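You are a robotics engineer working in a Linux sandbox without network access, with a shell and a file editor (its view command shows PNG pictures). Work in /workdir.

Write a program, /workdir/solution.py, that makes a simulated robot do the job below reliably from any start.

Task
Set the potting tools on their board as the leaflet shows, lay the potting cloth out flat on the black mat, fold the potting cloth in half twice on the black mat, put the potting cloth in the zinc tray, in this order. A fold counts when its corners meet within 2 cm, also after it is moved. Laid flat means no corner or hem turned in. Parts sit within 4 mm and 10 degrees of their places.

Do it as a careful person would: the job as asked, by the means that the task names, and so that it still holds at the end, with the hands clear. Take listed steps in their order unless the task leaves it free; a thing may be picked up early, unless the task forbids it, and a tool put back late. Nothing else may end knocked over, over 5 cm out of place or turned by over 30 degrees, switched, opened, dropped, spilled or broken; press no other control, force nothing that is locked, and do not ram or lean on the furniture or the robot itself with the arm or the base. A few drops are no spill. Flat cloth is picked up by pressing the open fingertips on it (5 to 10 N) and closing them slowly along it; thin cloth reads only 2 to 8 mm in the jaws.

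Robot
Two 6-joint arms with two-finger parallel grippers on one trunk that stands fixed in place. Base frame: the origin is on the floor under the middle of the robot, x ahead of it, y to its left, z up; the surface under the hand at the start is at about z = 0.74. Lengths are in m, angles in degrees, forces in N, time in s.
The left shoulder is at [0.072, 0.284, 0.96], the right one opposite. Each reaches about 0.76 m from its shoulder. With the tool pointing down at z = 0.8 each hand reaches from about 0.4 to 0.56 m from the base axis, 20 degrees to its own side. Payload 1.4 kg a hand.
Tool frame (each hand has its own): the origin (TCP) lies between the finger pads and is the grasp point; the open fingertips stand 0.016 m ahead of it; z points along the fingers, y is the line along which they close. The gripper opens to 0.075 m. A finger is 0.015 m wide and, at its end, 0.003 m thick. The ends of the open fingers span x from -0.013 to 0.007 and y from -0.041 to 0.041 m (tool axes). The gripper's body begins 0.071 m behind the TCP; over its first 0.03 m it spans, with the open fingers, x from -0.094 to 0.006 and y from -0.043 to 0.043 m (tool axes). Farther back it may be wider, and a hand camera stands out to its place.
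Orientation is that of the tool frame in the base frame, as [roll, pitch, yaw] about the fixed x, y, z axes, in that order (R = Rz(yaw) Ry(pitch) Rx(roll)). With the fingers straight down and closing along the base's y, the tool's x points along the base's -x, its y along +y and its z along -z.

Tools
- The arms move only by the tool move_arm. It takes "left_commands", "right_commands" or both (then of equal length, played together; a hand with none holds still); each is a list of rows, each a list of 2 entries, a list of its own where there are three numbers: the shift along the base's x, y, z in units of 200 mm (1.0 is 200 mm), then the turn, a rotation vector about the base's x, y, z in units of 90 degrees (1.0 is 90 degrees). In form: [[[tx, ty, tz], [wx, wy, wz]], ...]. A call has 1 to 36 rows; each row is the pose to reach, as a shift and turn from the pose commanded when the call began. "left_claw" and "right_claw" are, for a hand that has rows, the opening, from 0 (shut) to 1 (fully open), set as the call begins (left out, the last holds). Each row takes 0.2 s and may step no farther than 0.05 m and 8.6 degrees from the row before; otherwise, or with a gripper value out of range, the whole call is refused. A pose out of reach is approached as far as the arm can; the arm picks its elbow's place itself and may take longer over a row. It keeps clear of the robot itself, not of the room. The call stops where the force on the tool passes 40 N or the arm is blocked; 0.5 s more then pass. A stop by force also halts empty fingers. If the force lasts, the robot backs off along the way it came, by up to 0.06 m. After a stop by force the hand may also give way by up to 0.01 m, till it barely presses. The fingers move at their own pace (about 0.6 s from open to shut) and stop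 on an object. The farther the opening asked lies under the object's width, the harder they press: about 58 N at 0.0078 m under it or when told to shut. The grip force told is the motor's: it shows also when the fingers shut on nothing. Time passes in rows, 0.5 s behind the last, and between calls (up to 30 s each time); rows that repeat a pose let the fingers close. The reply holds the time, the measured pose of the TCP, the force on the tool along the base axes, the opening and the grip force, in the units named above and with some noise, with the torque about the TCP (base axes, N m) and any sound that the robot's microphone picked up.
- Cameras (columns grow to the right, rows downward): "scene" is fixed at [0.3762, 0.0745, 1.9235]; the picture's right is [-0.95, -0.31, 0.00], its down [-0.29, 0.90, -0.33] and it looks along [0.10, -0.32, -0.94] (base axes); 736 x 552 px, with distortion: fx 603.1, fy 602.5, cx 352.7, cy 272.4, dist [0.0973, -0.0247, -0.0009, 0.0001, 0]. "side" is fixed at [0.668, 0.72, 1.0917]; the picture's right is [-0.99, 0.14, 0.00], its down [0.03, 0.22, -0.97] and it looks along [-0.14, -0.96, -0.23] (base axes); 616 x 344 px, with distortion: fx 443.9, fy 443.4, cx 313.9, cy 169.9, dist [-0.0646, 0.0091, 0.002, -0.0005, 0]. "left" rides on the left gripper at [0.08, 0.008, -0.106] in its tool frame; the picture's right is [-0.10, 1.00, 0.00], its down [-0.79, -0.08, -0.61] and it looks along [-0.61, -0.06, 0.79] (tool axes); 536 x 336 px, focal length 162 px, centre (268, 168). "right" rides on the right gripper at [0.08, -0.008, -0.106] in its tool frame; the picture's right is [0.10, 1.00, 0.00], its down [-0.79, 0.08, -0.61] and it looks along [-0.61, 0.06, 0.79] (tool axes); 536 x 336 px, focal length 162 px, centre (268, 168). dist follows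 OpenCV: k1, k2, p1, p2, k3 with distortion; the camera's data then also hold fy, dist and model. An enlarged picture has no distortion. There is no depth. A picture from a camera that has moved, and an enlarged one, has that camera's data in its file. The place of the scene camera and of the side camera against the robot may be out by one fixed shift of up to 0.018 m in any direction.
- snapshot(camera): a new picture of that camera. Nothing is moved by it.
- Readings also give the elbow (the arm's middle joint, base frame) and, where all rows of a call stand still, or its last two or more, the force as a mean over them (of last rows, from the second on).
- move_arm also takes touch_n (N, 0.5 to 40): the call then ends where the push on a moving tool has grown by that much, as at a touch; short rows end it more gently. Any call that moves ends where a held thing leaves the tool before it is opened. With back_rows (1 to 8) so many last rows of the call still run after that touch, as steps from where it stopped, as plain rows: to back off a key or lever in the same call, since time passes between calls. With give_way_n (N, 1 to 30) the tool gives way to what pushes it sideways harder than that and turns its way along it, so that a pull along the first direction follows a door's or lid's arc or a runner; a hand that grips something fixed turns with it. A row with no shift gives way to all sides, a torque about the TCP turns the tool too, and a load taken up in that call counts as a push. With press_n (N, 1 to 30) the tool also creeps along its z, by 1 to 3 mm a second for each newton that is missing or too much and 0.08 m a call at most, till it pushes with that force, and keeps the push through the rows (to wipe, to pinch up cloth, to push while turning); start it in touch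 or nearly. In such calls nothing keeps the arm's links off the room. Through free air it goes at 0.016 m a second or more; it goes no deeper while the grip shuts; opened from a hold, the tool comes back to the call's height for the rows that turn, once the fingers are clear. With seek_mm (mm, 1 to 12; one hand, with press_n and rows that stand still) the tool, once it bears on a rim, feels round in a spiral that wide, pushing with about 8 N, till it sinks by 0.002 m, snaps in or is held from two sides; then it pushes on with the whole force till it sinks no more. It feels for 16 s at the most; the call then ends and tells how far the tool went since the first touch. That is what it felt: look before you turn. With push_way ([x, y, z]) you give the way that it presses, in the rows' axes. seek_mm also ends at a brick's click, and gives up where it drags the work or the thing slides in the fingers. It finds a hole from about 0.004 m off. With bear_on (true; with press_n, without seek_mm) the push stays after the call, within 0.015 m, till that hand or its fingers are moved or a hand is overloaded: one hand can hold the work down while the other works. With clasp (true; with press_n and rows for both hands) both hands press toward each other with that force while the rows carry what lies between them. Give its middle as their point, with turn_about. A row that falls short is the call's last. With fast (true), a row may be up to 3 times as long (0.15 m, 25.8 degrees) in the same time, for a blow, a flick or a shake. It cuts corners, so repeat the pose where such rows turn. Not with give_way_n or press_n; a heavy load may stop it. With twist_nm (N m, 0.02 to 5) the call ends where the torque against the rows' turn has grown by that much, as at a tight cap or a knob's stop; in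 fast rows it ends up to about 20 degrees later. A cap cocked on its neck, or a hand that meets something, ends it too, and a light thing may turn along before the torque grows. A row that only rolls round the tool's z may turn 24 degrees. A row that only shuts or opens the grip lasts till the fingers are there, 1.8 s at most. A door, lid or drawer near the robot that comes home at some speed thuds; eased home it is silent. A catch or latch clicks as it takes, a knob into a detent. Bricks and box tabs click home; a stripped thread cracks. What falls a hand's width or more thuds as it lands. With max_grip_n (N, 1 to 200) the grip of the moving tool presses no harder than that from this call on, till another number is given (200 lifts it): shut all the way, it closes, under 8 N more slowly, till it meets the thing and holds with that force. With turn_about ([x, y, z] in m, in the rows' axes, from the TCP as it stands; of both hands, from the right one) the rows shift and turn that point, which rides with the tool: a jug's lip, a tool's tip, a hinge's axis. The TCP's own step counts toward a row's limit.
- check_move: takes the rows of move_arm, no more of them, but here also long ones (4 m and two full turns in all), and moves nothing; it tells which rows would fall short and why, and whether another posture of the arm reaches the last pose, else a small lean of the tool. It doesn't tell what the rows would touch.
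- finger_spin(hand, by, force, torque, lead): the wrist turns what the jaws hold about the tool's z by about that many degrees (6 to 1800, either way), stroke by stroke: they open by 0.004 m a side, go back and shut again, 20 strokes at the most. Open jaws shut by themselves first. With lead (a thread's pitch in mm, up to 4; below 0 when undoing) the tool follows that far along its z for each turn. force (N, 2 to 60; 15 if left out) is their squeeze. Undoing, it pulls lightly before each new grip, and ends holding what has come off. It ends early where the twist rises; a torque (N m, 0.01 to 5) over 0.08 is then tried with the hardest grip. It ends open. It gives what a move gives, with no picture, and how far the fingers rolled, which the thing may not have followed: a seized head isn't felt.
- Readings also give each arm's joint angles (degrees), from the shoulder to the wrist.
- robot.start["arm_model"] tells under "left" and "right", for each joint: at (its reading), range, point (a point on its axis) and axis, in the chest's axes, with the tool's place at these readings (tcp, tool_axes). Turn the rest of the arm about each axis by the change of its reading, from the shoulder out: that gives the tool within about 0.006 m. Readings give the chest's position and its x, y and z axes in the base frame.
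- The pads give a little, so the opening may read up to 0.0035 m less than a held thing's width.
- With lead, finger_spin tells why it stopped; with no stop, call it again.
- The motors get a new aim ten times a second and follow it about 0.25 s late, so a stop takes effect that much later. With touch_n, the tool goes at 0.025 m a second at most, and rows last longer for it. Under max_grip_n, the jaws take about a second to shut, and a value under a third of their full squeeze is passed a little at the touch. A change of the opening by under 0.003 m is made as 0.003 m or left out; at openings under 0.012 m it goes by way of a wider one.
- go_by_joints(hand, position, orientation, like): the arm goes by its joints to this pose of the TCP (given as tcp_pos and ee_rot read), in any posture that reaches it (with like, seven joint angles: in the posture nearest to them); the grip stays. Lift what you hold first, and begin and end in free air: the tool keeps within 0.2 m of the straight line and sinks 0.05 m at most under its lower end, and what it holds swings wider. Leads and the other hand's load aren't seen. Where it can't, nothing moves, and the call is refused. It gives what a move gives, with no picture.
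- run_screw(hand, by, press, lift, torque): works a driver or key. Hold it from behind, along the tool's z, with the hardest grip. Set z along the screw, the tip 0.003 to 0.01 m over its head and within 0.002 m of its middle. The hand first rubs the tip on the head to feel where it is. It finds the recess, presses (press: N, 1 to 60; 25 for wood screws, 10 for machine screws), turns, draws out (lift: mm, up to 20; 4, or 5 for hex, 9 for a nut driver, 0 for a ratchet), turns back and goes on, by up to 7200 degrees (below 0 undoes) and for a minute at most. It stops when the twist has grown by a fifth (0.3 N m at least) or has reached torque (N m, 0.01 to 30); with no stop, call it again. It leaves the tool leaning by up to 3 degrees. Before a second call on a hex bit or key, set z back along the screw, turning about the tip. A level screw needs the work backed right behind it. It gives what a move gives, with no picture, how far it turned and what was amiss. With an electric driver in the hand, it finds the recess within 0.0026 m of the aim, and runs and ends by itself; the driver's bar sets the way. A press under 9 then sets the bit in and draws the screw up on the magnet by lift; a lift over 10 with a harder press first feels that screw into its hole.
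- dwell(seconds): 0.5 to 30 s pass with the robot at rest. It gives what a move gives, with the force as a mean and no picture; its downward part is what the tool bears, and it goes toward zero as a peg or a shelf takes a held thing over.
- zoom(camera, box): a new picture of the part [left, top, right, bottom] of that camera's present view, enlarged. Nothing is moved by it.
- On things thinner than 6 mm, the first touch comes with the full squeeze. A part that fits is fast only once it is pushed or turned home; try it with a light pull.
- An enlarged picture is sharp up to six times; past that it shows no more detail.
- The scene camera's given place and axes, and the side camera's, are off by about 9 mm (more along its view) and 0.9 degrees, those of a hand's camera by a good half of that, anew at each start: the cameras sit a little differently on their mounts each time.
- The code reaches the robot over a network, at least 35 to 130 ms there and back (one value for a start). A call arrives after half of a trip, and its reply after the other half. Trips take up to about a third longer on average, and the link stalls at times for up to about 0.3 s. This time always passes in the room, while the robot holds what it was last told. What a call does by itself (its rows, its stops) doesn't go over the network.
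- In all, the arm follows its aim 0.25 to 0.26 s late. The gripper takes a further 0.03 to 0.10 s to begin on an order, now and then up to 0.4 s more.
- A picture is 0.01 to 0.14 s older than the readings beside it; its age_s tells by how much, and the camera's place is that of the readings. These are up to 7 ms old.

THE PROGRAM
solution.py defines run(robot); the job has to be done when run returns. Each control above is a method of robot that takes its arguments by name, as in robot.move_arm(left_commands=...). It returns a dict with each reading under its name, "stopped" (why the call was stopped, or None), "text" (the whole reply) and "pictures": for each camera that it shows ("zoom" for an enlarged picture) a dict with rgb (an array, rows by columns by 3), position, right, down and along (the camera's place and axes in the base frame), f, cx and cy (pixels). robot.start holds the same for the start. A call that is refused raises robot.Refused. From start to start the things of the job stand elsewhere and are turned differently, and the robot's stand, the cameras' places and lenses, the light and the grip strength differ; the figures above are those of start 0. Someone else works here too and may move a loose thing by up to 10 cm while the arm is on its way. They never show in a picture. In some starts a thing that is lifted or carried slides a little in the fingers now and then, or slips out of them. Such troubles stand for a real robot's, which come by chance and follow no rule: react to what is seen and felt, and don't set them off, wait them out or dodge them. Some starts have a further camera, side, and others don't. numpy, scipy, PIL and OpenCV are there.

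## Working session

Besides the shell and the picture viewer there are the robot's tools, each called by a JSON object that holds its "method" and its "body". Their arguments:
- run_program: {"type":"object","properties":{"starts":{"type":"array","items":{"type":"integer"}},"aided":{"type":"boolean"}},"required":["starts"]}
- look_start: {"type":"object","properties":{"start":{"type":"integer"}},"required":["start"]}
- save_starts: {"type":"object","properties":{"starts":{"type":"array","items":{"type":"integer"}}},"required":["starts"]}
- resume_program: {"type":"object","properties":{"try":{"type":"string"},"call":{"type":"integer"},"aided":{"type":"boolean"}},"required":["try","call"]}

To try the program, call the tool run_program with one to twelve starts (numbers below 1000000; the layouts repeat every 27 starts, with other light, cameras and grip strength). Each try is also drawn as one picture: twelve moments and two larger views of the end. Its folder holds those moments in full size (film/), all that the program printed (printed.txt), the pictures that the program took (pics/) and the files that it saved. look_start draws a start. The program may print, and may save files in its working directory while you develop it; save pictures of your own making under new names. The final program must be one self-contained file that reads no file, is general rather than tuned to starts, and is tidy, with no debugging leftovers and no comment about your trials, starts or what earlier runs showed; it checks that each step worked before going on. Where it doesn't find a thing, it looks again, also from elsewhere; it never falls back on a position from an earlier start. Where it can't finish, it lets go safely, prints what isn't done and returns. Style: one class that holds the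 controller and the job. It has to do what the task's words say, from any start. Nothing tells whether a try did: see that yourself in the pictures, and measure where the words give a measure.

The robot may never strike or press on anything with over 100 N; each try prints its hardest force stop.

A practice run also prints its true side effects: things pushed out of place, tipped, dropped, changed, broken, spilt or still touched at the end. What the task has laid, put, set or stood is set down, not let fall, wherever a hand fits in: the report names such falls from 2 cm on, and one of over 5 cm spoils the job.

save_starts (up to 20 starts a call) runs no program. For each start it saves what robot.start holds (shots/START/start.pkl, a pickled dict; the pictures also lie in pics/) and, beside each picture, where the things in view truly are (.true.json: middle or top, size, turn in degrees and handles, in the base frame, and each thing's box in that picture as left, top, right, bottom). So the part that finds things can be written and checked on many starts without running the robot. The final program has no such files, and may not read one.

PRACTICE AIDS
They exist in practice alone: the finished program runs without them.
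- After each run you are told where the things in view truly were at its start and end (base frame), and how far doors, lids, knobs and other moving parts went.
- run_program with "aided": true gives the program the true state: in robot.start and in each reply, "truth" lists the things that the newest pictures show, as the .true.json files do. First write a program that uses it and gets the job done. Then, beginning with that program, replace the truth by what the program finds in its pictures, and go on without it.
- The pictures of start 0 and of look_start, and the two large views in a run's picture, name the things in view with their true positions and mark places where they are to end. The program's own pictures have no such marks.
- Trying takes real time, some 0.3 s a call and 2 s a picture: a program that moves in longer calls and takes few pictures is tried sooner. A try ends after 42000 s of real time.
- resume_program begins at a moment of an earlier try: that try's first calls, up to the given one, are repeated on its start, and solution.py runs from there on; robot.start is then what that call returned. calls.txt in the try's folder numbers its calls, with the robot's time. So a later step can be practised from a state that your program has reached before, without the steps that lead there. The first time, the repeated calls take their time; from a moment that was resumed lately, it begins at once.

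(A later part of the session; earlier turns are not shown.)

```bash
cd /workdir && cat src/q_fold.py
```

```text
    # ------------------------------------------------------------ folding

    def footprint_costs(self, ground, middles, u, half):
        """How unfit the mat is for a rectangle of cloth at these middles, with its first half size along u."""
        shape = box_grid((0, 0), half, 0.02)[:, :2] @ np.array([u, across(u)])
        return map_value(ground, ground.cost, np.asarray(middles)[..., None, :] + shape).mean(-1)

    def crease_grips(self, view, corners, sides, insets):
        """The ways for two hands to pinch a crease that runs from the middle of one of these sides to the opposite one."""
        halves, grips = (corners + np.roll(corners, -1, 0)) / 2, []
        for k in sides:
            u = unit(halves[k] - halves[k - 2])
            left, right = inset_point(view, halves[k], -u, insets[k]), inset_point(view, halves[k - 2], u, insets[k - 2])
            poses, cost = self.pinch_pair({"left": left, "right": right}, dict.fromkeys(HANDS, heading(across(u))), FOLD_GAP)
            grips.append(NS(u=u, middle=(left + right) / 2, reach=norm(left - right) / 2, poses=poses, cost=cost, inner=None))
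        return [grip for grip in grips if grip.cost < 50]

    def strip_grips(self, view, strip):
        """The ways to pinch the strip across its middle, each with the inner pinch that the hand at the open edge makes first."""
        grips, rest = self.crease_grips(view, strip.corners, (0, 2), (HEM_INSET, 0.0, RIDGE_INSET, 0.0)), RIDGE_INSET - OPEN_INSET
        for grip in grips:
            hand = min(HANDS, key=lambda h: SIDE[h] * grip.u @ strip.facing)
            grip.inner, grip.middle, grip.reach = {hand: grip.poses[hand]}, grip.middle + SIDE[hand] * grip.u * rest / 2, grip.reach + rest / 2
            T, cost = self.pinch_options(hand, grip.middle + SIDE[hand] * grip.u * grip.reach, heading(across(grip.u)), RIDGE_GAP, 0.0)
            cost += (50 * (T[:, :3, 1] @ grip.poses[hand][:3, 1] < 0)
                     + 2 * crowding(self.arms_apart({hand: T, OTHER[hand]: grip.poses[OTHER[hand]][None]}, FOLD_GAP)))
            grip.poses[hand], grip.cost = T[cost.argmin()], 0.3 * grip.cost + cost.min()
        return [grip for grip in grips if grip.cost < 50]

    def fold_places(self, grips, run, sequel):
        """Where cloth that hangs from its crease may be laid after such a run, best first; sequel(way) rates the way that the crease comes to face."""
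        ground, middles, places = self.ground_costs(), box_grid(self.mat[:2, 3], (0.14, 0.14), 0.014)[:, :2], []
        for grip, side in itertools.product(grips, (1, -1)):
            way, width = side * across(grip.u), grip.reach + HEM_INSET + 0.01
            cost = (grip.cost + sequel(way) + 8 * self.footprint_costs(ground, middles, grip.u, (width, HALF_SIDE / 2 + 0.015))
                    + 0.15 * self.footprint_costs(ground, middles - way * (run - 0.1), grip.u, (width, 0.02)) + np.linalg.norm(middles - grip.middle, axis=1))
            for h in HANDS:
                end = middles + SIDE[h] * grip.u * grip.reach + way * (HALF_SIDE / 2 - RIDGE)
                last, first = (np.linalg.norm(p - SHOULDER[h][:2], axis=1) for p in (end, end - way * (run - 0.02)))
                cost = cost + (8 * np.maximum(last - 0.5, 0) + 8 * np.maximum(first - 0.6, 0) + 8 * np.maximum(0.26 - np.minimum(last, first), 0)
                               + 15 * np.maximum(0.06 - map_value(ground, ground.room, end), 0))
            places += [NS(cost=float(cost[k]), grip=grip, way=way, middle=middles[k]) for k in np.argsort(cost)[[0, 8, 30, 80]]]
        return sorted(places, key=lambda place: place.cost)

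    def plan_folds(self, grips, route, sequel, closed=(0, 0)):
        """Ways to lift the cloth by its crease and lay it down along a route, with its closed edge the higher one; best first."""
        found, (backs, heights, tilts, slants) = [], np.array([(0, HALF_SIDE + 0.032, 0, 0), *route]).T
        for place in self.fold_places(grips, backs[1], sequel):
            grip = place.grip
            middles = np.c_[place.middle + np.outer(HALF_SIDE / 2 - RIDGE - backs, place.way), MAT_Z + heights]
            middles[0, :2] = grip.middle
            arms = grip.reach * np.c_[np.outer(np.cos(slants), grip.u), np.sin(slants) * np.sign(grip.u @ closed)]
            turns = [turn(tilt * lift_to(across(place.way), 0.0)) for tilt in tilts]
            place.plans, effort = self.plan_routes(grip.poses, {h: middles + SIDE[h] * arms for h in HANDS},
                                                   {h: [R @ grip.poses[h][:3, :3] for R in turns] for h in HANDS}, creased=True)
            place.parts = (grip.cost, place.cost, effort)  # DEV
            place.cost += 0.2 * effort
            found += [place] if effort < 50 else []
            if len(found) == 6:
                break
        return sorted(found, key=lambda place: place.cost)

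    def to_tray(self):
        return unit(self.tray[:2, 3] - self.mat[:2, 3])

    def first_folds(self, view):
        return self.plan_folds(self.crease_grips(view, squareness(view).corners, range(4), [HEM_INSET] * 4), FIRST_FOLD, lambda way: -0.2 * way @ self.to_tray())

    def second_folds(self, view, strip):
        return self.plan_folds(self.strip_grips(view, strip), SECOND_FOLD,
                               lambda way: 0.5 * way[0] - 0.3 * unit(way + strip.facing) @ self.to_tray(), strip.facing)

    def strip_places(self, strip):
        """The strip's present place and the best place on the mat for its second fold, each with its cost."""
        ground, middles = self.ground_costs(), np.vstack([strip.middle, box_grid(self.mat[:2, 3], (0.14, 0.14), 0.014)[:, :2]])
        reach, places = np.max([np.linalg.norm(middles - SHOULDER[h][:2], axis=1) for h in HANDS], 0), []
        for swing in np.radians(np.roll(np.arange(-120, 121, 10), -12)):
            facing = direction(heading(strip.facing) + swing)
            cost = (6 * self.footprint_costs(ground, middles, facing, (HALF_SIDE / 2 + 0.01, HALF_SIDE + 0.01)) + 0.25 * abs(swing)
                    + 2 * np.linalg.norm(middles - strip.middle, axis=1) - 0.3 * facing @ self.to_tray() + 1.5 * facing[0] ** 2
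                    + 5 * np.maximum(reach - 0.46, 0))
            for k in [0] * (not places) + list(np.argsort(cost)[[0, 5, 15]]):
                points = middles[k] + np.outer([HALF_SIDE / 2 - HEM_INSET, RIDGE_INSET - HALF_SIDE / 2 + 0.004 * bool(places)], facing)
                grip = 0.6 * min(self.pinch_pair(dict(zip(HANDS, points[::s])), dict.fromkeys(HANDS, heading(across(facing))), FOLD_GAP)[1] for s in (1, -1))
                places.append(NS(cost=cost[k] + grip, middle=middles[k], swing=swing, grip=grip))
        return places[0], min(places[1:], key=lambda place: place.cost)

    def steer_strip(self, strip, place):
        """Draws the strip by the corner, and in the way, that bring it nearest to a place."""
        ground, options, length = self.ground_costs(), [], across(strip.facing)
        for corner, angle, run in itertools.product(strip.corners, np.radians(range(0, 101, 20)), (0.025, 0.05, 0.09, 0.13)):
            out, aside = (u * np.sign(u @ (corner - strip.middle)) for u in (length, strip.facing))
            point, by = corner - 0.028 * (out + aside), run * (math.cos(angle) * out + math.sin(angle) * aside)
            corners, swing = towed(strip.corners, point, by)
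            lying = self.footprint_costs(ground, corners.mean(0), direction(heading(length) + swing), (HALF_SIDE, HALF_SIDE / 2))
            cramped = max(0.03 - map_value(ground, ground.room, point + by), 0) + 0.01 * map_value(ground, ground.cost, np.array([point, point + by])).sum()
            options.append((0.3 * abs(place.swing - swing) + norm(place.middle - corners.mean(0)) + 0.15 * lying + 3 * cramped + 0.1 * run, point, by, swing))
        return any(self.draw_cloth(*option[1:]) for option in sorted(options, key=lambda o: o[0])[:25])

    def arrange_strip(self, closed):
        """Turns and straightens the strip until both hands can take it across its middle; gives the view and the strip, or None."""
        for attempt in range(14):
            view = self.cloth_in_sight()
            strip = view and oblong(view, closed)
            if not strip or not 0.4 < view.share < 0.56:
                return None
            closed, short, (here, best) = strip.facing, CLOTH_SIDE - strip.sides[[0, 2]], self.strip_places(strip)
            flaw = max(*short, *strip.ragged[[0, 2]], 0.7 * strip.skew)
            dev_strip(self, view, strip, flaw, here, best)  # DEV
            if attempt == 13 and flaw < 0.02:
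                return view, strip
            if flaw < 0.035 and (here.grip > best.grip + 1.2 or here.cost > best.cost + 0.5 + 0.15 * attempt):
                self.steer_strip(strip, best)
            elif flaw > 0.008 + 0.0004 * attempt:
                k = 2 * int(short.argmax())
                ends = sorted(((k, k + 1), (k + 1, k)), key=lambda e: (strip.corners[e[0]] - strip.corners[e[1]]) @ (strip.middle - best.middle))
                any(self.draw_cloth(strip.corners[i] + 0.04 * unit(strip.middle - strip.corners[i]) + 0.01 * unit(strip.corners[3 - i] - strip.corners[i]),
                                    (0.015 + flaw) * unit(strip.corners[i] - strip.corners[other])) for i, other in ends)
            else:
                return view, strip
        return None

    def grip_ridge(self, hand, T):
        """Brings the parted fingers, clear of the mat, to a pose astride a ridge of cloth and shuts them; tells whether they hold it."""
        self.follow({hand: [shifted(T, 0.001 * UP)]}, 0.015)
        self.settle(hand, T, 0.002, 2)
        self.work_jaws([hand], 0, 2, max_grip_n=25)
        log('   ridge', hand, self.gap(hand))  # DEV
        return self.holds_cloth(hand)

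    def pinch_strip(self, poses, inner):
        """Takes both layers of the strip. Only a pinch at its closed edge raises both, so the other hand follows that ridge outward."""
        (hand, T), = inner.items()
        if not self.pinch({OTHER[hand]: poses[OTHER[hand]]}, FOLD_GAP, 0.03, 0.003):
            return False
        self.follow({hand: [shifted(T, 0.045 * UP)]}, claws={hand: RIDGE_GAP})
        self.settle(hand, shifted(T, 0.045 * UP), 0.002, 2)
        if not self.grip_ridge(hand, shifted(T, 0.005 * UP)):
            return False
        self.follow({hand: [shifted(T, 0.03 * UP), shifted(T, 0.01 * UP)]}, 0.015)
        self.work_jaws([hand], 0.022)
        return self.grip_ridge(hand, shifted(poses[hand], 0.007 * UP))

    def fold(self, view, places, thinnest):
        """Pinches the crease with both hands, lifts the cloth and lays it at the first passable place; gives that place, or None."""
        for place in places:
            poses = place.grip.poses
            for hand, T in poses.items():
                if norm(self.where(hand) - shifted(T, 0.06 * UP)) > 0.1:
                    self.travel(hand, shifted(T, 0.06 * UP), FOLD_GAP, still=2)
            if self.passable({h: [T, *place.plans[h]] for h, T in poses.items()}):
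                break
        else:
            return None
        dev_place(self, place)  # DEV
        shifts = {h: self.cloth_shift(h, view, apply(T, FINGERTIP)[:2]) for h, T in poses.items()}
        if any(shift is None for shift in shifts.values()):
            return None
        poses, between = {h: shifted(T, lift_to(shifts[h], 0.0)) for h, T in poses.items()}, lift_to(sum(shifts.values()) / 2, 0.0)
        if place.grip.inner:
            held = self.pinch_strip(poses, {h: shifted(T, between) for h, T in place.grip.inner.items()})
        else:
            held = self.pinch(poses, FOLD_GAP, 0.012, 0.003)
        dev_ridge(self, view, place, shifts)  # DEV
        if not held or not all(thinnest < self.gap(h) < 0.009 for h in HANDS):
            self.let_go(HANDS, FOLD_GAP)
            return None
        held = not self.follow(place.plans, 0.03, free=False) and all(map(self.holds_cloth, HANDS))
        dev_laid(self)  # DEV
        self.release_crease(HANDS)
        return place if held else None

    def release_crease(self, hands):
        """Opens a little and draws the fingers back off the crease."""
        if max(self.tip(h)[2] for h in hands) > MAT_Z + 0.03:
            return self.put_down()
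        self.work_jaws(hands, 0.016)
        back = {h: shifted(self.where(h), 0.004 * UP - 0.035 * self.where(h)[:3, 2]) for h in hands}
        return self.follow({h: [T, shifted(T, 0.05 * UP)] for h, T in back.items()}, 0.02, still=0)

    def fold_once(self):
        """Lays the cloth out flat and folds it in half; gives the way that the crease faces, or None."""
        for _ in range(4):
            view = self.lay_flat()
            if view is None:
                break
            dev_stage(self, 'flat')  # DEV
            place = self.fold(view, self.first_folds(view), 0.001)
            if place:
                return place.way
        return None

    def fold_again(self, closed):
        """Folds the strip, whose crease faces this way, in half; gives the ways that both creases face, or None."""
        dev_stage(self, 'fold1', closed)  # DEV
        for _ in range(3):
            view, strip = self.arrange_strip(closed) or (None, None)
            if strip is None:
                break
            dev_stage(self, 'strip', strip.facing)  # DEV
            closed, place = strip.facing, self.fold(view, self.second_folds(view, strip), 0.00295)
            if place:
                return closed, place.way
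        return None

    # ------------------------------------------------------------ taking the folded cloth to the tray

    def aim_packet(self, creases):
        """Turns the folded cloth until its closed corner points at the tray; gives its view and outline, or None if it is not folded."""
        for attempt in range(5):
            view = self.cloth_in_sight()
            if view is None or not 0.19 < view.share < 0.32:
                return None
            packet = oblong(view, creases[1])
            packet.creases = across(packet.facing) * np.sign(across(packet.facing) @ creases[0]), packet.facing
            swing = wrap(heading(self.tray[:2, 3] - packet.middle) - heading(sum(packet.creases)))
            dev_packet(self, view, packet, swing)  # DEV
            if abs(swing) < 0.3 or attempt == 4:
                break
            swing = next((s for s in np.clip(swing, -1.4, 1.4) * np.array([1, 0.6, 0.3]) if self.draw_cloth(packet.middle, np.zeros(2), s, 0.06)), 0.0)
            creases = [direction(heading(way) + swing) for way in packet.creases]
        return view, packet

    def plan_tow(self, point, along, by):
        """How one hand takes the folded cloth by its crease at a point and tows it, low, over the rim into the tray."""
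        route = [*lift_to([point + 0.04 * unit(by), point + by - 0.03 * unit(by)], MAT_Z + TOW_HEIGHT), lift_to(point + by, TRAY_Z + 0.009)]
        best = NS(cost=math.inf)
        for hand in HANDS:
            poses, costs = self.pinch_options(hand, point, along, RIDGE_GAP, 0.0, height=MAT_Z + 0.007)
            for half in np.split(np.arange(len(poses)), 2):
                k = half[costs[half].argmin()]
                if costs[k] < min(best.cost, 50):
                    plans, cost = self.plan_routes({hand: poses[k]}, {hand: route}, creased=True)
                    if cost < 50 and costs[k] + 0.2 * cost < best.cost:
                        best = NS(cost=costs[k] + 0.2 * cost, hand=hand, pose=poses[k], plans=plans)
        return best

    def tow(self, view, packet, aside, wary):
        """Takes the folded cloth this far from its closed corner and tows it into the tray; tells whether it was held."""
        k = int((packet.corners[1] - packet.corners[0]) @ packet.creases[0] > 0)
        apex, along, back = packet.corners[k], packet.corners[1 - k] - packet.corners[k], packet.corners[3 - k] - packet.corners[k]
        point = apex + unit(back) * max(norm(back) - HALF_SIDE + RIDGE - 0.008, 0.003) + aside * unit(along)
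        by = self.tray[:2, 3] - packet.middle
        plan = self.plan_tow(point, heading(across(along)), by + 0.015 * unit(by))
        log('   tow', plan.cost, plan.cost < 50 and plan.hand, 'size', packet.sides)  # DEV
        if plan.cost >= 50:
            return False
        hand = plan.hand
        self.travel(hand, shifted(plan.pose, 0.06 * UP), RIDGE_GAP, still=2)
        shift = self.cloth_shift(hand, view, point)
        if shift is None and wary:
            return False
        T = plan.pose if shift is None else shifted(plan.pose, lift_to(shift / 2, 0.0))
        for goal, step in ((shifted(T, 0.035 * UP), 0.02), (T, 0.012)):
            self.follow({hand: [goal]}, step)
            self.settle(hand, goal, 0.002, 2)
        self.work_jaws([hand], 0, 2, max_grip_n=25)
        log('   tow grip', self.gap(hand))  # DEV
        if not self.holds_cloth(hand):
            self.let_go([hand], RIDGE_GAP)
            return False
        self.follow(plan.plans, 0.025, free=False)
        dev_laid(self)  # DEV
        self.release_crease([hand])
        return True

    def settle_in_tray(self):
        """Slides the folded cloth off the tray's rim, square into its middle; gives the view of it once it lies inside, or None."""
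        for attempt in range(4):
            self.park()
            self.track_furniture(self.picture("scene"))
            view = self.look_at_cloth("scene", self.tray[:2, 3], 0.3)
            if view is None:
                break
            margin = (TRAY_HALF - np.abs(apply(inverse(self.tray), lift_to(view.outline, TRAY_Z))[:, :2])).min()
            dev_tray(self, view, margin)  # DEV
            if margin > (0.026, 0.016, 0.008, 0.004)[attempt]:
                return view
            packet = oblong(view, self.tray[:2, 0])
            if attempt == 3 or norm(packet.middle - self.tray[:2, 3]) > 0.11:
                break
            swing = 0.8 * wrap(heading(self.tray[:, 0]) - heading(packet.facing))
            self.draw_cloth(packet.middle, self.tray[:2, 3] - packet.middle, swing, 0.06, TRAY_Z + 0.002)
        return None

    def stow_cloth(self, creases):
        """Brings the folded cloth, whose creases face these ways, into the tray; tells whether it lies there and is still folded."""
        dev_stage(self, 'fold2', creases)  # DEV
        for attempt, aside in enumerate((0.03, 0.03, 0.045, 0.06, 0.03)):
            view, packet = self.aim_packet(creases) or (None, None)
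            if packet is None:
                break
            creases, view = packet.creases, self.tow(view, packet, aside, attempt < 1) and self.settle_in_tray()
            if view:
                return 0.19 < view.share < 0.32
        return False
```

```bash
cd /workdir && cp -r src tmp/src_ctx22 && ls runs/078_start55 | head -60 && cat exp/plib.py && cat vl.py && cat t85.py
```

```text
calls.txt
ck_547.pkl
dev.txt
film
film.png
pics
printed.txt
solution.py
v_000_round.pkl
v_001_round.pkl
v_002_round.pkl
v_003_round.pkl
v_004_round.pkl
v_005_round.pkl
v_006_round.pkl
v_007_round.pkl
v_008_round.pkl
v_009_round.pkl
v_010_smooth.pkl
v_011_smooth.pkl
v_012_smooth.pkl
v_013_smooth.pkl
v_014_smooth.pkl
v_015_smooth.pkl
v_016_smooth.pkl
v_017_smooth.pkl
v_018_smooth.pkl
v_019_smooth.pkl
v_020_smooth.pkl
v_021_round.pkl
v_022_smooth.pkl
v_023_smooth.pkl
v_024_smooth.pkl
v_025_smooth.pkl
v_026_smooth.pkl
v_027_smooth.pkl
v_028_smooth.pkl
v_029_smooth.pkl
v_030_smooth.pkl
v_031_round.pkl
v_032_smooth.pkl
v_033_smooth.pkl
v_034_smooth.pkl
v_035_smooth.pkl
v_036_smooth.pkl
v_037_smooth.pkl
v_038_smooth.pkl
v_039_smooth.pkl
v_040_smooth.pkl
v_041_round.pkl
v_042_smooth.pkl
v_043_smooth.pkl
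v_044_smooth.pkl
v_045_smooth.pkl
v_046_smooth.pkl
v_047_smooth.pkl
v_048_smooth.pkl
v_049_smooth.pkl
v_050_smooth.pkl
v_051_round.pkl
import traceback
VIEWS=[]
def tcloth(j): return j.robot.truth.get('potting cloth') if hasattr(j.robot,'truth') else None
def keepv(j,v,tag,**more):
    k='%03d_%s'%(len(VIEWS),tag);VIEWS.append(k)
    pickle.dump(dict(origin=v.origin,tones=v.tones.astype(np.float16),unk=np.packbits(v.unk),rgb=cv2.imencode('.png',v.rgb)[1],truth=tcloth(j),mat=j.mat,tmat=getattr(j.robot,'truth',{}).get('black mat'),scene=j.scene_pose,**more),open('v_%s.pkl'%k,'wb'));return k
def tshort(j):
    t=tcloth(j)
    if not t: return ''
    C=np.array(t['own_corners']);return 'open %.2f tshort %s z %s'%(t['lies_open'],np.round(376-np.linalg.norm(C-np.roll(C,1,0),axis=1)*1e3).astype(int).tolist(),np.round(C[:,2]*1e3-742).astype(int).tolist())
def dev_smooth(j,v,s,astray):
    log('SMOOTH',keepv(j,v,'smooth'),'share %.3f flaw %.0f astray %.0f'%(v.share,s.flaw*1e3,astray*1e3),*[np.round(x*1e3).astype(int).tolist() for x in (s.missing,s.notches,s.short,s.slack[:2])],tshort(j),'t %.0f'%j.reading['clock'])
def dev_round(j,v,g):
    log('ROUND',keepv(j,v,'round',marks=[x.point for x in (g or {}).values()]),'share %.2f'%v.share,g and {h:'%.1f'%x.hem for h,x in g.items()},tshort(j),'t %.0f n %d'%(j.reading['clock'],j.robot.n))
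def dev_near(j,near,view,point): keepv(j,near,'near',point=point)
def dev_hang(j): pass
def dev_laid(j):
    j.robot.snapshot(camera='left');log('   laid',pairs(j))
def pairs(j):
    t=tcloth(j)
    if not t: return ''
    C=np.array(t['own_corners']);return {'%d%d'%(a,b):np.round((C[b]-C[a])*1e3).astype(int).tolist() for a,b in itertools.combinations(range(4),2) if norm(C[a]-C[b])<.12}
def dev_place(j,p): j.flat_truth=true_corners(j).copy();log('   fold: grip %d mid %s way %d %s'%(np.degrees(heading(p.grip.u)),p.middle,np.degrees(heading(p.way)),np.round(p.parts,1)),'tilt',[round(np.degrees(np.arcsin(abs(p.plans[h][-1][2,1])))) for h in HANDS])
def dev_ridge(j,view,place,shifts):
    ref=keepv(j,view,'ref');C0=np.array(j.flat_truth);g=place.grip
    for h in HANDS:
        p=g.middle+SIDE[h]*g.reach*g.u;v=j.look_at_cloth(h,p,.2)
        if v: keepv(j,v,'lift',hand=h,T=j.where(h),ref=ref,point=p,way=place.way,shift=shifts[h],u=g.u)
    log('   hems moved',np.round((true_corners(j)-C0)[:,:2]@place.way*1e3))
def folded_view(j,tag,near=None):
    j.park();j.track_furniture(j.picture('scene'));v=j.look_at_cloth('scene',near);w=j.look_at_cloth('scene',v.middle,.24 if v.share>.35 else .16)
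    log('FOLD',keepv(j,w,tag),'share %.3f'%w.share,pairs(j),'top',(tcloth(j) or {}).get('top_z'),'t %.0f n %d'%(j.reading['clock'],j.robot.n));return w
def offset(j): return j.mat[:2,3]-np.array(j.robot.truth['black mat']['top'][:2]) if 'black mat' in j.robot.truth else np.zeros(2)
def tpose(j,n):
    t=j.robot.truth.get(n);return t and (np.round(np.array(t['centre'][:2])*1e3).tolist(),t['yaw'])
def guarded(f,*a):
    try: return f(*a)
    except Exception: log('CRASH',traceback.format_exc()[-900:])
def dev_strip(j,v,s,flaw,here,best): log('STRIP',keepv(j,v,'strip'),'share %.3f flaw %.0f'%(v.share,flaw*1e3),*[np.round(x*1e3).astype(int).tolist() for x in (s.sides,s.ragged,s.skew)],'facing %d here %.1f/%.1f best %.1f/%.1f swing %d by %s'%(np.degrees(heading(s.facing)),here.cost,here.grip,best.cost,best.grip,np.degrees(best.swing),best.middle-s.middle),pairs(j))
def dev_tray(j,v,m): log('TRAYED',keepv(j,v,'tray'),'share %.3f margin %.0f'%(v.share,m*1e3),pairs(j),'t %.0f n %d'%(j.reading['clock'],j.robot.n))
def dev_packet(j,v,P,swing): log('PACKET',keepv(j,v,'packet'),'share %.3f'%v.share,np.round(P.sides*1e3).astype(int).tolist(),'swing %d'%np.degrees(swing),pairs(j))
def tray_name(j): return 'zinc tray' if 'zinc tray' in j.robot.truth else 'kit tray'
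def dev_stage(j,name,arg=None):
    j.stage=(name,arg)
    if name=='items':
        log('ITEMS',[dev_seat(j,it)[5:] for it in KIT],'intr %.3f %.3f'%(j.intrusion(j.board,BOARD_HALF),j.intrusion(j.tray,TRAY_HALF)),j.strayed('board'),j.strayed('tray'))
    if name in('fold1','fold2'):
        v=folded_view(j,name);sidepic(j,name,np.r_[v.middle,MAT_Z],.13)
    checkpoint(j,name);times(j)
def dev_done(j):
    j.picture('scene');log('END',[dev_seat(j,it)[5:] for it in KIT],j.strayed('board'),j.strayed('tray'),pairs(j));times(j)
def dev_pinch(j,h,T):
    if tcloth(j): log('   corner dist',np.round(np.linalg.norm(true_corners(j)[:,:2]+offset(j)-apply(T,FINGERTIP)[:2],axis=1)*1e3).astype(int).tolist())
def dev_fetched(j,g):
    v=j.look_at_cloth()
    if v: log('   fetched',keepv(j,v,'round',marks=[x.point for x in g.values()]))
def restore_from(robot,f):
    d=pickle.load(open(f,'rb'));j=PottingJob.__new__(PottingJob);vars(j).update(d);j.robot=Counted(robot);j.reading=robot.start;j.aim_lost=dict.fromkeys(HANDS,True);j.heap=[];return j
def landing_pics(j,label):
    ims=[]
    for h in HANDS:
        c=j.zoom_on(h,j.tip(h)+np.array([[x,y,z] for x in(-.05,.05) for y in(-.05,.05) for z in(-.03,.01)]));ims.append(cv2.resize(c.rgb,(round(220*c.rgb.shape[1]/c.rgb.shape[0]),220),interpolation=cv2.INTER_AREA))
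    m=(j.tip('left')+j.tip('right'))/2
    for name in('scene','side'):
        if name in j.gains:
            c=camera_of(j.robot.snapshot(camera=name)['pictures'][name]) if name=='side' else j.scene
            r=j.picture(name,box_round(c,np.vstack([box_corners(j.tip(h),.04) for h in HANDS]),0)).rgb;s=min(220/r.shape[0],330/r.shape[1]);r=cv2.resize(r,None,fx=s,fy=s,interpolation=cv2.INTER_AREA)
            ims.append(np.pad(r,((0,220-r.shape[0]),(0,0),(0,0))))
    im=np.hstack(ims)[:,:1300];frame(np.pad(im,((0,0),(0,1300-im.shape[1]),(0,0))),label)
def landing_log(j,label,way):
    j.robot.snapshot(camera='left');C=true_corners(j);o=[]
    for h in HANDS:
        p=j.tip(h);d=C+np.r_[offset(j),0]-p;k=np.linalg.norm(d,axis=1).argmin();o.append('tip x %.0f z %.0f corner ahead %.0f z %.0f'%(p[:2]@way*1e3,(p[2]-MAT_Z)*1e3,d[k,:2]@way*1e3,C[k,2]*1e3-742))
    log('   ',label,' | '.join(o))
def dev_place(j,p):
    if not tcloth(j): return log('   fold: grip %d mid %s way %d %s'%(np.degrees(heading(p.grip.u)),p.middle,np.degrees(heading(p.way)),np.round(p.parts,1)))
    C=j.flat_truth=true_corners(j).copy();trail=[i for i in range(4) if (C[i,:2]-C[:,:2].mean(0))@p.way<0];lead=[i for i in range(4) if i not in trail]
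    if p.grip.inner:
        tops=getattr(j,'tops',None)
        if tops: j.order=sorted(trail,key=lambda i:i not in tops)+sorted(lead,key=lambda i:i in tops)
        else: j.order=sorted(trail,key=lambda i:-C[i,2]);j.order+=sorted(lead,key=lambda i:(i-j.order[0])%2)
        j.axes2=np.array([p.way,SIDE[list(p.grip.inner)[0]]*p.grip.u])
    else: j.tops=trail;j.order=None
    log('   fold: grip %d mid %s way %d %s'%(np.degrees(heading(p.grip.u)),p.middle,np.degrees(heading(p.way)),np.round(p.parts,1)),'tilt',*[[int(np.degrees(math.atan2(-T[:2,2]@p.way,-T[2,2]))) for T in p.plans[h][-7::3]] for h in HANDS],'open',p.grip.inner and list(p.grip.inner),pairs(j))
def pairs(j):
    t=tcloth(j)
    if not t: return ''
    C=np.array(t['own_corners']);D=np.linalg.norm(C[:,None]-C,axis=2)
    if D.max()<.12 and getattr(j,'order',None):
        R=(C[j.order,:2]-C[j.order[2],:2])@j.axes2.T
        return 'LAYERS s %s out %s z %s MAX %.0f ADJ %.0f'%(*[np.round(x*1e3).astype(int).tolist() for x in (R[:,0],R[:,1],C[j.order,2]-.742)],D.max()*1e3,max(D[i,i-1] for i in range(4))*1e3)
    return {'%d%d'%(a,b):np.round((C[b]-C[a])*1e3).astype(int).tolist() for a,b in itertools.combinations(range(4),2) if D[a,b]<.12}
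def dev_ridge(j,view,place,shifts):
    if tcloth(j): j.robot.snapshot(camera='left');log('   hems moved',np.round((true_corners(j)-j.flat_truth)[j.order or slice(4),:2]@place.way*1e3),[j.gap(h) for h in HANDS])
# montage of new-format v_ files: vv.py cols size files...
exec(open('dev.py').read())
import sys,pickle
from PIL import Image
def vload(f):
    d=pickle.load(open(f,'rb'));rgb=cv2.imdecode(d['rgb'],1);n=rgb.shape[0]
    unk=np.unpackbits(d['unk'])[:n*n].reshape(n,n)>0
    V=cloth_view(d['origin'],d['tones'].astype(np.float32),unk,d['origin']+n*PLAN_STEP/2)
    if V is None: V=NS(origin=d['origin'],share=0)
    V.rgb=rgb;V.d=d;V.tones=d['tones'].astype(np.float32);V.off=d['mat'][:2,3]-np.array(d['tmat']['top'][:2]) if d['tmat'] else np.zeros(2)
    V.C=np.array(d['truth']['own_corners']) if d['truth'] else None
    return V
def job(ck):
    d=pickle.load(open(ck,'rb'));j=PottingJob.__new__(PottingJob);vars(j).update(d);j.reading={}
    for h in HANDS:
        T=tool_pose(h,PARKED);j.reading.update({h+'_tcp_pos':T[:3,3].tolist(),h+'_ee_rot':Rotation.from_matrix(T[:3,:3]).as_euler('xyz',degrees=True).tolist(),h+'_finger_gap':.06})
    return j
def log(*a): print(*a)
exec(open('t70.py').read().split("if __name__")[0])
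ims=[]
for f in sys.argv[3:]:
    V=vload(f);ims.append(show(V,int(sys.argv[2]),marks=V.d.get('marks',()),label=f.split('start')[1][:-4].replace('v_','')))
sheet(ims,int(sys.argv[1]))
```

```bash
cd /workdir && cat exp/devhead.py exp/p1.py exp/p3.py; python seq.py runs/078_start5[457]
```

```text
import pickle, time, glob, os
from PIL import Image
np.set_printoptions(precision=3, suppress=True, linewidth=200)
LOG = open('dev.txt', 'w')
def log(*a):
    print(*a, file=LOG); LOG.flush()
def slim(cam):
    return {k: v for k, v in vars(cam).items() if k not in ('image', 'tones', 'maps')}
def things(r):
    return {t['name']: t for t in r['truth']}
class Counted:
    def __init__(s, robot):
        s._cap = [3200]; s._r = robot; s.start = robot.start; s.Refused = robot.Refused; s.n = 0; s.real = {}; s.truth = {t['name']: t for t in robot.start.get('truth', [])}
    def __getattr__(s, k):
        f = getattr(s._r, k)
        def g(**a):
            s.n += 1
            t0 = time.time(); r = f(**a); key = k + ('P' if 'press_n' in a else ''); s.real[key] = s.real.get(key, 0) + time.time() - t0
            if r.get('clock',0)>getattr(s,'_cap',[1e9])[0]: s._cap[0]+=60;raise TimeoutError
            if r.get('truth'): s.truth.update({t['name']: t for t in r['truth']})
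            if r.get('stopped'): log('   [stop]', s.n, r['stopped'][:70])
            if 'short' in r.get('text',''): i=r['text'].index('short');log('   [short]',s.n,r['text'][max(0,i-80):i+120].replace('\n',' '))
            return r
        return g
def ck_key(r): return 'ck_%.1f_%.3f_%.3f' % (r['clock'], r['left_tcp_pos'][0], r['right_tcp_pos'][1])
def checkpoint(j, name=''):
    j.reading = j.robot.dwell(seconds=0.5)
    d = {k: v for k, v in vars(j).items() if k not in ('robot', 'reading', 'sightings')}
    d['_n'] = j.robot.n; d['_pos'] = (j.reading['clock'], j.reading['left_tcp_pos'], j.reading['right_tcp_pos'])
    pickle.dump(d, open('ck_%d.pkl' % j.robot.n, 'wb')); log('CHECKPOINT', name, 'call', j.robot.n, 'clock', j.reading['clock'])
def restore(robot):
    r = robot.start; best = None
    for f in sorted(glob.glob('/workdir/runs/*/ck_*.pkl'))[::-1][:400]:
        d = pickle.load(open(f, 'rb')); c, l, rr = d['_pos']
        e = abs(c - r['clock']) * .01 + norm(np.subtract(l, r['left_tcp_pos'])) + norm(np.subtract(rr, r['right_tcp_pos']))
        if best is None or e < best[0]: best = (e, d, f)
        if e < 3e-4: break
    log('restored', best[2], best[0])
    j = PottingJob.__new__(PottingJob); vars(j).update(best[1]); j.robot = Counted(robot); j.robot.n = j._n; j.reading = r
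    j.aim_lost=dict.fromkeys(HANDS,True);vars(j).setdefault('rolls',{});vars(j).setdefault('handled',set())
    if j.band['left'].ndim==1: j.band={h:np.tile(FRICTION_BAND,(2,1)) for h in HANDS}
    return j
def ortho_view(cam, T, half, res):
    xs = np.arange(-half, half, res) + res / 2
    X, Y = np.meshgrid(xs, xs[::-1]); return sample(cam.rgb, project(cam, apply(T, np.stack([X, Y, 0 * X], -1))))
def box_round(cam, P, margin=8):
    u = project(cam, P); lo = u.min(0) - margin; hi = u.max(0) + margin; h, w = cam.rgb.shape[:2]
    return [max(0, lo[0]), max(0, lo[1]), min(w, hi[0]), min(h, hi[1])]
FRAMES = []
def frame(im, label=''):
    im = np.ascontiguousarray(im); cv2.putText(im, str(label), (4, 16), 0, .55, (255, 255, 0), 1)
    Image.fromarray(im).save('f_%03d.png' % len(FRAMES)); FRAMES.append(label)
def run(robot):
    j=PottingJob(Counted(robot));j.keep=0
    log('UNDONE',guarded(j.perform));guarded(dev_done,j)
def run(robot):
    j=PottingJob(Counted(robot));j.keep=0;j.robot._cap[0]=1000
    guarded(body,j);times(j)
def body(j):
    j.take_bearings();j.clear_board();j.clear_tray();checkpoint(j,'begin');times(j)
    closed=j.fold_once()
    if closed is None: return
    j.robot._cap[0]=j.reading['clock']+450
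    creases=j.fold_again(closed)
    if creases is not None: log('STOWED',j.stow_cloth(creases))
078_start54  [items 988]|.21(0.5,1.0)|.20(0.8,1.0)|.36(0.9,1.0)s21|.52(0.8,1.0)s38|.65(1.0,1.0)s38|.76(1.0,1.0)s33~63~14~10~13~22~14~7~31~24|.98(1.0,1.0)s34~56~15~34~33~34~34~34|.96(1.0,1.0)|.79(1.0,1.0)s34~40~16~31~21~9~21~21~15~10~6~5~31~10~24|.01(1.0,1.0)s34|.79(1.0,1.0)s34~48~11~42~6~8~8~20~11~30~299|.02(1.0,1.0)s35~73~56~56~63~51~54~54~47~52~57~47~50~53|.96(1.0,1.0)s36|.74(1.0,1.0)s32|.69(1.0,1.0)s33|.59(0.8,1.0)s38|.47(1.0
078_start55  [items 855]|.19(0.3,1.0)s16|.20(0.5,0.0)s29|.31(1.0,1.0)|.28(1.0,0.0)s26|.26(1.0,0.0)s29|.29(1.0,0.0)s31|.31(1.0,0.4)s25|.29(1.0)|.39(0.9,1.0)s32|.82(1.0,1.0)s34~69~31~27~36~30~23~34~27~23~24~32|.94(1.0,1.0)s34~77~49~31~21~24~24~23~24~23|.99(1.0,1.0)s35~51~26~26~22~26~25~21~25~24|.99(1.0,1.0)s35~73~27~34~20~22~25~23~21~24|.96(1.0,1.0)s34|.78(1.0,1.0)s33|.78(1.0,1.0)s35|.78(1.0,1.0)s34|.79(1.0,1.0)s34|.70(1.0,1.0)s34
078_start57  [items 733]|.19(0.9,0.0)s34|.55(1.0,1.0)s25|.72(1.0,1.0)s37|.68(1.0,1.0)s33|.68(1.0,1.0)s35|.77(1.0,1.0)s34|.59(1.0,0.7)|.57(1.0,1.0)s34|.50(1.0,1.0)s34|.30(0.8,1.0)s21|.25(1.0)|.31(1.0,1.0)s31|.54(1.0,1.0)s30|.84(1.0,1.0)s34~62~20~17~9~4 [flat 1797] [fold1 1844] [strip 1911] [fold2 1987]|.27(1.0,1.0)|.33(1.0,0.0)s33|.44(1.0,1.0)s14|.58(1.0,1.0)s38|.54(1.0,1.0)s36|.63(1.0,1.0)s35~51~25~26~26~26~26~26|.97(1.0,1.0)s32
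```

```bash
cd /workdir && ls runs/078_start57/v_*round* runs/078_start55/v_05*round* runs/078_start54/v_*round* | tr '\n' ' ' | sed 's/runs\/078_//g'; python t85.py 6 300 runs/078_start57/v_00[1-8]_round.pkl runs/078_start55/v_05[2-6]_round.pkl runs/078_start54/v_00[45]_round.pkl runs/078_start57/v_01[23]_round.pkl runs/078_start55/v_009_round.pkl
```

```text
start54/v_000_round.pkl start54/v_001_round.pkl start54/v_002_round.pkl start54/v_003_round.pkl start54/v_004_round.pkl start54/v_005_round.pkl start54/v_015_round.pkl start54/v_016_round.pkl start54/v_024_round.pkl start54/v_025_round.pkl start54/v_040_round.pkl start54/v_041_round.pkl start54/v_052_round.pkl start54/v_066_round.pkl start54/v_067_round.pkl start54/v_068_round.pkl start54/v_069_round.pkl start54/v_070_round.pkl start54/v_071_round.pkl start55/v_051_round.pkl start55/v_052_round.pkl start55/v_053_round.pkl start55/v_054_round.pkl start55/v_055_round.pkl start55/v_056_round.pkl start55/v_057_round.pkl start55/v_058_round.pkl start55/v_059_round.pkl start57/v_000_round.pkl start57/v_001_round.pkl start57/v_002_round.pkl start57/v_003_round.pkl start57/v_004_round.pkl start57/v_005_round.pkl start57/v_006_round.pkl start57/v_007_round.pkl start57/v_008_round.pkl start57/v_009_round.pkl start57/v_010_round.pkl start57/v_011_round.pkl start57/v_012_round.pkl start57/v_013_round.pkl start57/v_035_round.pkl start57/v_036_round.pkl start57/v_037_round.pkl start57/v_038_round.pkl start57/v_039_round.pkl start57/v_040_round.pkl start57/v_048_round.pkl start57/v_049_round.pkl start57/v_050_round.pkl start57/v_051_round.pkl start57/v_061_round.pkl start57/v_062_round.pkl start57/v_063_round.pkl start57/v_064_round.pkl 
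```

View /workdir/tmp/m.png

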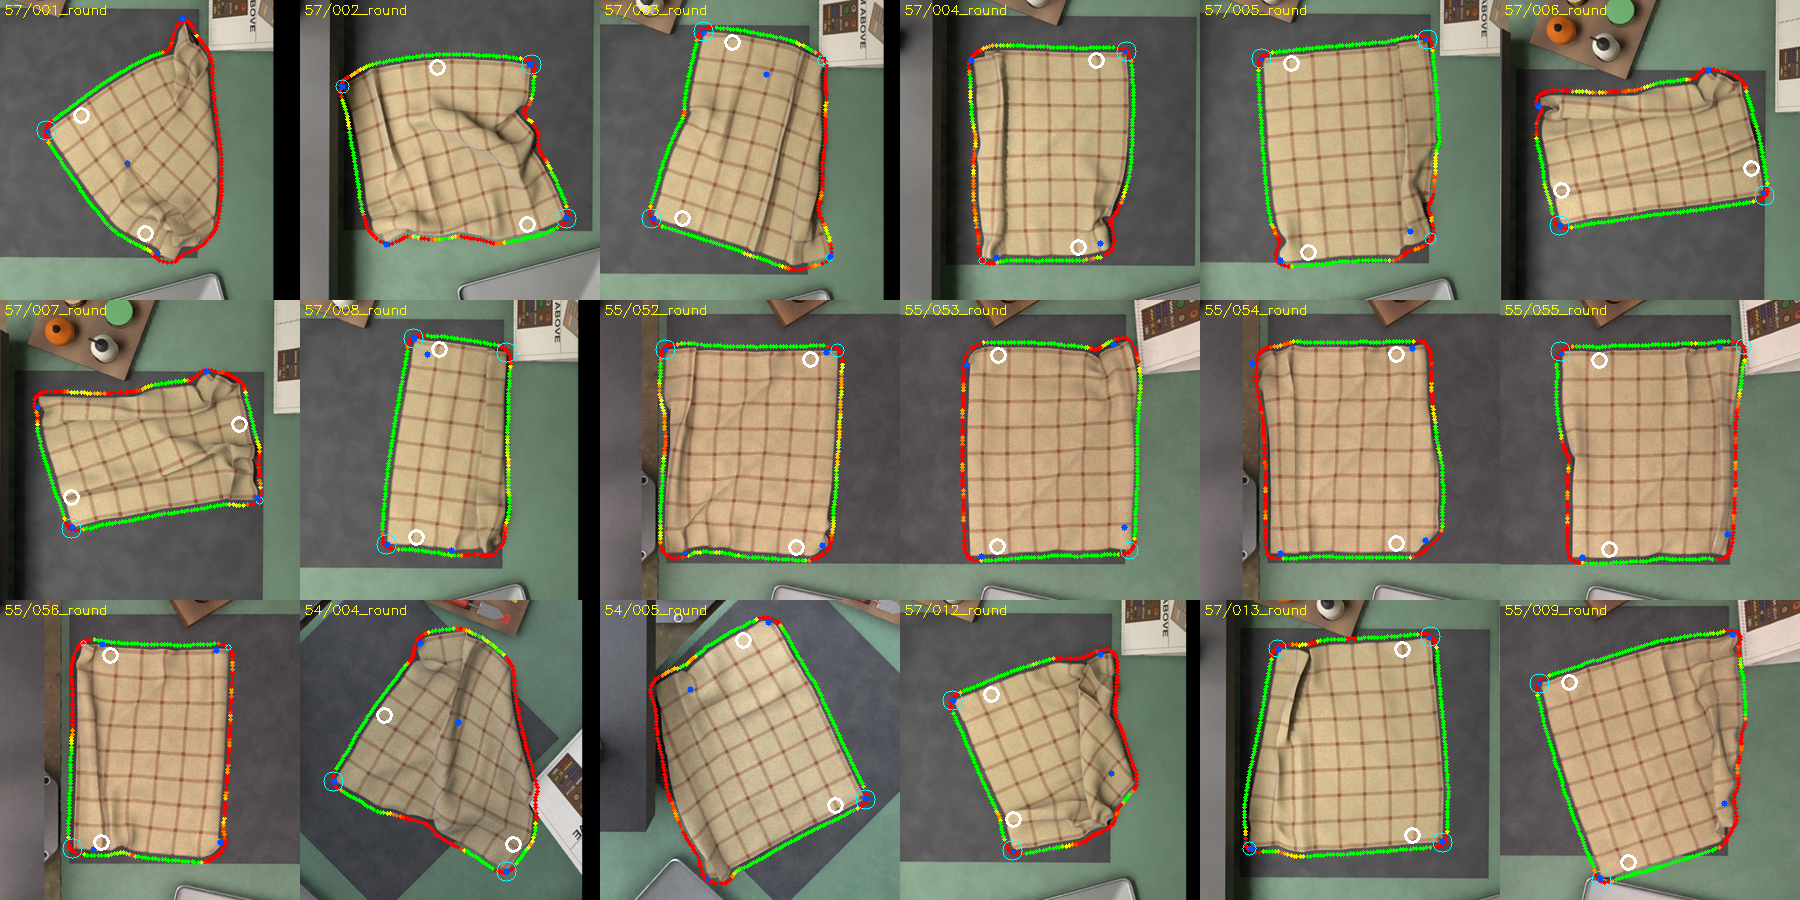

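```bash
cd /workdir && cat seq.py; python seq.py $(ls -d runs/04[5-9]_* runs/05[0-9]_* runs/06*_* 2>/dev/null) 2>/dev/null | awk 'length($0)>40' | cut -c1-420
```

```text
import sys,re
for r in sys.argv[1:]:
    out=[]
    for l in open(r+'/dev.txt'):
        if l.startswith('ROUND'): m=re.search(r"share ([\d.]+) (\{.*?\}|None)",l);out.append('|'+m[1][1:]+'('+','.join(re.findall(r"'([\d.]+)",m[2]))+')')
        elif l.startswith('   stretch'): out.append('s'+l.split()[4][2:4])
        elif l.startswith('   flip'): a=l.split();out.append('F' if float(a[1])*int(a[2])<-.05 else '')
        elif l.startswith('SMOOTH'): out.append('~'+l.split()[5])
        elif l.startswith('CHECKPOINT'): out.append(' ['+l.split()[1]+' '+l.split()[5].split('.')[0]+']')
        elif 'NO LIFT' in l: out.append('X')
    print(r[5:],''.join(out)[:int(__import__('os').environ.get('W',420))])
045_start10  [items 743]|.19(0.9,0.0)s20|.48(0.6,0.0)s18|.49(0.1,0.0)s19|.53(0.4,0.0)s18|.64(0.9,1.0)s14|.60(1.0,1.0)s17|.59(0.8,0.4)s20|.74(1.0,0.0)s30|.78(0.8,0.8)s29|.81(0.8,0.0)s29|.77(0.9,0.1)s23|.77(1.0,0.0)s28|.78(0.9,1.0)s24|.79(0.9,0.2)s26|.76(0.1,1.0)s27~31~18~5~10~7~4 [flat 1852]~48~21~4 [flat 1936] [fold1 1985] [strip 2034] [fold2 2088]
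045_start18  [items 994]|.18(0.1,0.1)s27|.55(1.0,1.0)s31|.70(1.0,0.0)s29|.83(0.3,1.0)s26|.85(1.0,0.0)s27|.72(1.0,1.0)s29~36~34~33~34~33~32~32|.98(1.0,1.0)s28~38~36~33~32~32~32~31~32|.00(1.0,1.0)s29~37~32~33~31~31~32~31|.00(1.0,0.5)s27~51~32~32~31~31~32~31|.00(1.0,0.8)s29~33~33~32~31~32~32|.00(0.8,0.7)s27~35~33~32~32~32~32~32|.00(0.7,1.0)s26~36~31~32~31~30~31~30|.00(1.0,0.7)s28~58~55~33~35~34~33~31~32~31~32~31|.00(1.0
045_start19  [items 878]|.19(0.8,0.0)s44|.58(1.0,0.9)s23|.58(0.3,0.6)s20|.58(0.4,0.8)s22|.77(0.3,1.0)s24|.68(0.0,1.0)s19|.66(1.0,1.0)s18|.42(0.0,0.7)s39|.44(1.0,0.5)s21|.64(1.0,0.0)s23|.49(0.7,0.2)s19|.83(0.8,0.8)s15|.21(0.0)|.26(0.1,1.0)s29|.47(0.0,0.8)s39|.49(0.3,0.6)s28~35~11~7~19~13~9~10~13|.97(1.0,1.0)s29~28~25~14~12~10~6~5 [flat 2387] [fold1 2437] [strip 2539] [fold2 2593]
045_start21  [items 684]|.18(0.1,0.0)s20|.49(1.0,0.0)s23|.79(1.0,0.2)s22|.88(0.0,0.7)s30~22~8~8~8~6 [flat 1031] [fold1 1087] [strip 1133] [fold2 1181]
045_start24  [items 1010]|.15(1.0,0.2)s19|.36(1.0,0.0)s32|.84(1.0,1.0)s29~47~11~6 [flat 1280] [fold1 1334] [strip 1392] [fold2 1440]
045_start25  [items 1246]|.19(0.0,0.0)s13|.29(1.0,0.0)s18|.65(0.9,0.8)s46|.45(1.0,0.0)s18|.39(0.8,0.0)s26|.46(1.0,0.3)s26|.47(1.0,1.0)s29|.47(1.0,1.0)s31~50~10~8~14~8~6 [flat 2005] [fold1 2053] [strip 2099] [fold2 2150]
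045_start29  [items 913]|.17(0.2,0.0)s37~53~45~49~49~46~44~44|.93(0.6,0.0)s23~65~40~31~17~16~16~16~15~13~15~15~14~14|.01(1.0,1.0)|.76(0.7,1.0)s30~54~17~15~16~16~16~16~16|.02(1.0,1.0)s25|.77(1.0,0.5)s29|.81(0.6,1.0)s22|.82(1.0,0.6)s25|.79(0.2,0.7)s22|.80(0.0,0.5)s26|.84(1.0,0.9)s24|.76(0.7,1.0)s30~60~59~60~51~55~57~55~54~55|.90(0.4,0.0)s26|.86(0.7,0.9)s27|.87(1.0,1.0)s29|.79(0.4,0.6)s20|.82(1.0,0.7)s28|.83(1.0,0.7)s27
045_start31  [items 1190]|.19(0.0)|.26(0.9,0.0)s19|.26(0.6,1.0)s33|.36(0.0,1.0)s31|.79(0.5,1.0)s18|.64(1.0,0.0)s30~41~39~31~10~14~10~10~13~12~13~10 [flat 1859]~11~13~11~11~13~9~12~10~9~12~11|.01(0.9,1.0)s29~38~14~8~10~12~7 [flat 2264]~7~7~6 [flat 2329]~7 [flat 2353]~6 [flat 2378]~7 [flat 2402]~6 [flat 2426]~6 [flat 2450]~6 [flat 2475]~6 [flat 2499]~6 [flat 2524]~7 [flat 2548]~7 [flat 2572]~6 [flat 2597]~7 [flat 2621]
050_start17  [begin 116]|.19(0.0)|.29(1.0)|.32(1.0,1.0)s18|.37(0.0)|.35(1.0,1.0)s38|.61(1.0,1.0)s22~68~68~65~49~48~49~49~19~22~21~21~21~21|.01(1.0,1.0)s18|.71(1.0,1.0)s32|.49(1.0,1.0)s21|.31(1.0,1.0)s38|.28(1.0,0.0)s19|.34(1.0)|.28(1.0,0.0)s29|.64(1.0,1.0)
050_start18  [begin 83]|.17(0.0)|.18(0.0)|.26(0.0,1.0)s20|.57(1.0,1.0)s32|.75(1.0,1.0)s16|.66(1.0,1.0)s19|.41(1.0,1.0)s23|.77(1.0,1.0)s20|.84(1.0,1.0)s16|.75(1.0,1.0)s18|.71(1.0,1.0)s19|.38(0.5)|.34(0.7,0.9)s34|.37(1.0,1.0)s19
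050_start21  [begin 92]|.18(0.8)|.35(0.0,0.0)|.28(0.0,1.0)|.15(0.0)|.27(1.0,0.0)s33|.50(1.0,1.0)s18|.74(1.0,1.0)s28|.63(1.0,1.0)s18|.71(1.0,1.0)s15|.46(1.0,0.6)s18|.47(0.6,1.0)s17|.33(1.0,0.2)s20|.47(1.0,0.9)
050_start24  [begin 108]|.15(0.0)|.33(1.0,1.0)s12|.43(1.0,1.0)s36|.54(1.0,1.0)s35|.79(1.0,1.0)s18|.54(1.0,1.0)s23|.72(1.0,1.0)s38|.62(1.0,1.0)s18|.74(1.0,1.0)s18|.65(0.9,1.0)s19|.31(1.0,1.0)s29|.61(1.0,1.0)s18|.69(1.0,1.0)s13|.60(1.0,1.0)s20
055_start17  [begin 116]|.19(0.0,0.0)s18|.22(0.8,0.0)|.30(1.0,0.0)s31|.44(0.8,1.0)s47|.50(1.0,0.6)s33|.82(1.0,1.0)s36~73~60~77~57~53~57~45~48~57~46~46~54|.87(1.0,1.0)s36|.76(1.0,1.0)s36~69~31~27~36~18~18~24~14
055_start18  [begin 82]|.17(0.0,1.0)s26|.39(1.0,1.0)|.29(1.0,0.0)s28|.49(1.0,1.0)s35|.79(1.0,1.0)s36|.78(1.0,1.0)s34|.72(1.0,1.0)s35|.80(1.0,1.0)s35|.79(1.0,1.0)s34|.50(0.8)|.36(1.0,0.9)s26|.36(1.0,1.0)s43|.69(1.0,0.9)s33~63~49~52~39~40
055_start21  [begin 91]|.18(0.0,0.7)s34|.47(1.0,1.0)s18|.70(1.0,1.0)s18|.71(1.0,1.0)s34|.62(1.0,1.0)s35~61~45~35~45~34~29~41~23~22~40~28~22~37|.94(1.0,1.0)s35~69~39~44~46~48~42~45|.91(1.0,1.0)s35|.76(1.0,1.0)s35~71
055_start24  [begin 110]|.15(0.5,0.0)s18|.39(1.0,1.0)s34|.76(1.0,1.0)s35~72~45~47~38~37~36~37~45~38~35~36|.92(1.0,1.0)s35|.80(1.0,1.0)s36|.69(1.0,1.0)s35|.76(1.0,1.0)s34|.76(1.0,1.0)s36|.75(1.0)|.47(1.0,1.0)s42
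059_start17  [begin 116]|.19(0.0,0.0)s18|.55(0.9,0.9)s37|.52(1.0,1.0)s19|.67(1.0,1.0)s40|.52(1.0,1.0)s36|.75(1.0,1.0)s33~81~23~20~11~4 [flat 600] [fold1 645] [strip 763] [strip 833] [strip 929] [fold2 981]
059_start18  [begin 82]|.17(0.0,1.0)s34|.51(1.0,1.0)s16|.60(1.0,1.0)s36|.58(1.0,1.0)s35|.76(1.0,1.0)s31|.34(1.0,0.6)s21|.28(1.0,1.0)s22|.44(1.0,1.0)s16|.48(1.0,1.0)s41|.46(1.0)|.35(1.0,1.0)s40|.51(1.0,1.0)s29~86~33~40~36~43~42|.95(1.0,1.0)
059_start21  [begin 91]|.18(0.0,0.7)s33|.47(1.0,1.0)s18|.67(1.0,1.0)s22~57~69~83~51|.91(1.0,1.0)s35~66~38~32~85|.80(1.0,1.0)s33~82~51~87|.80(1.0,1.0)s36|.60(1.0,1.0)s34~84~81~135|.74(1.0,1.0)s39|.46(1.0)|.35(1.0,1.0)s36|.51(1.0,0.5)
059_start24  [begin 108]|.15(0.5,0.0)s17|.32(1.0,0.6)s15|.42(1.0,1.0)s20|.63(1.0,1.0)s29~47~31~19~15~8~11~5~6 [flat 558] [fold1 606] [strip 663] [fold2 719]
```

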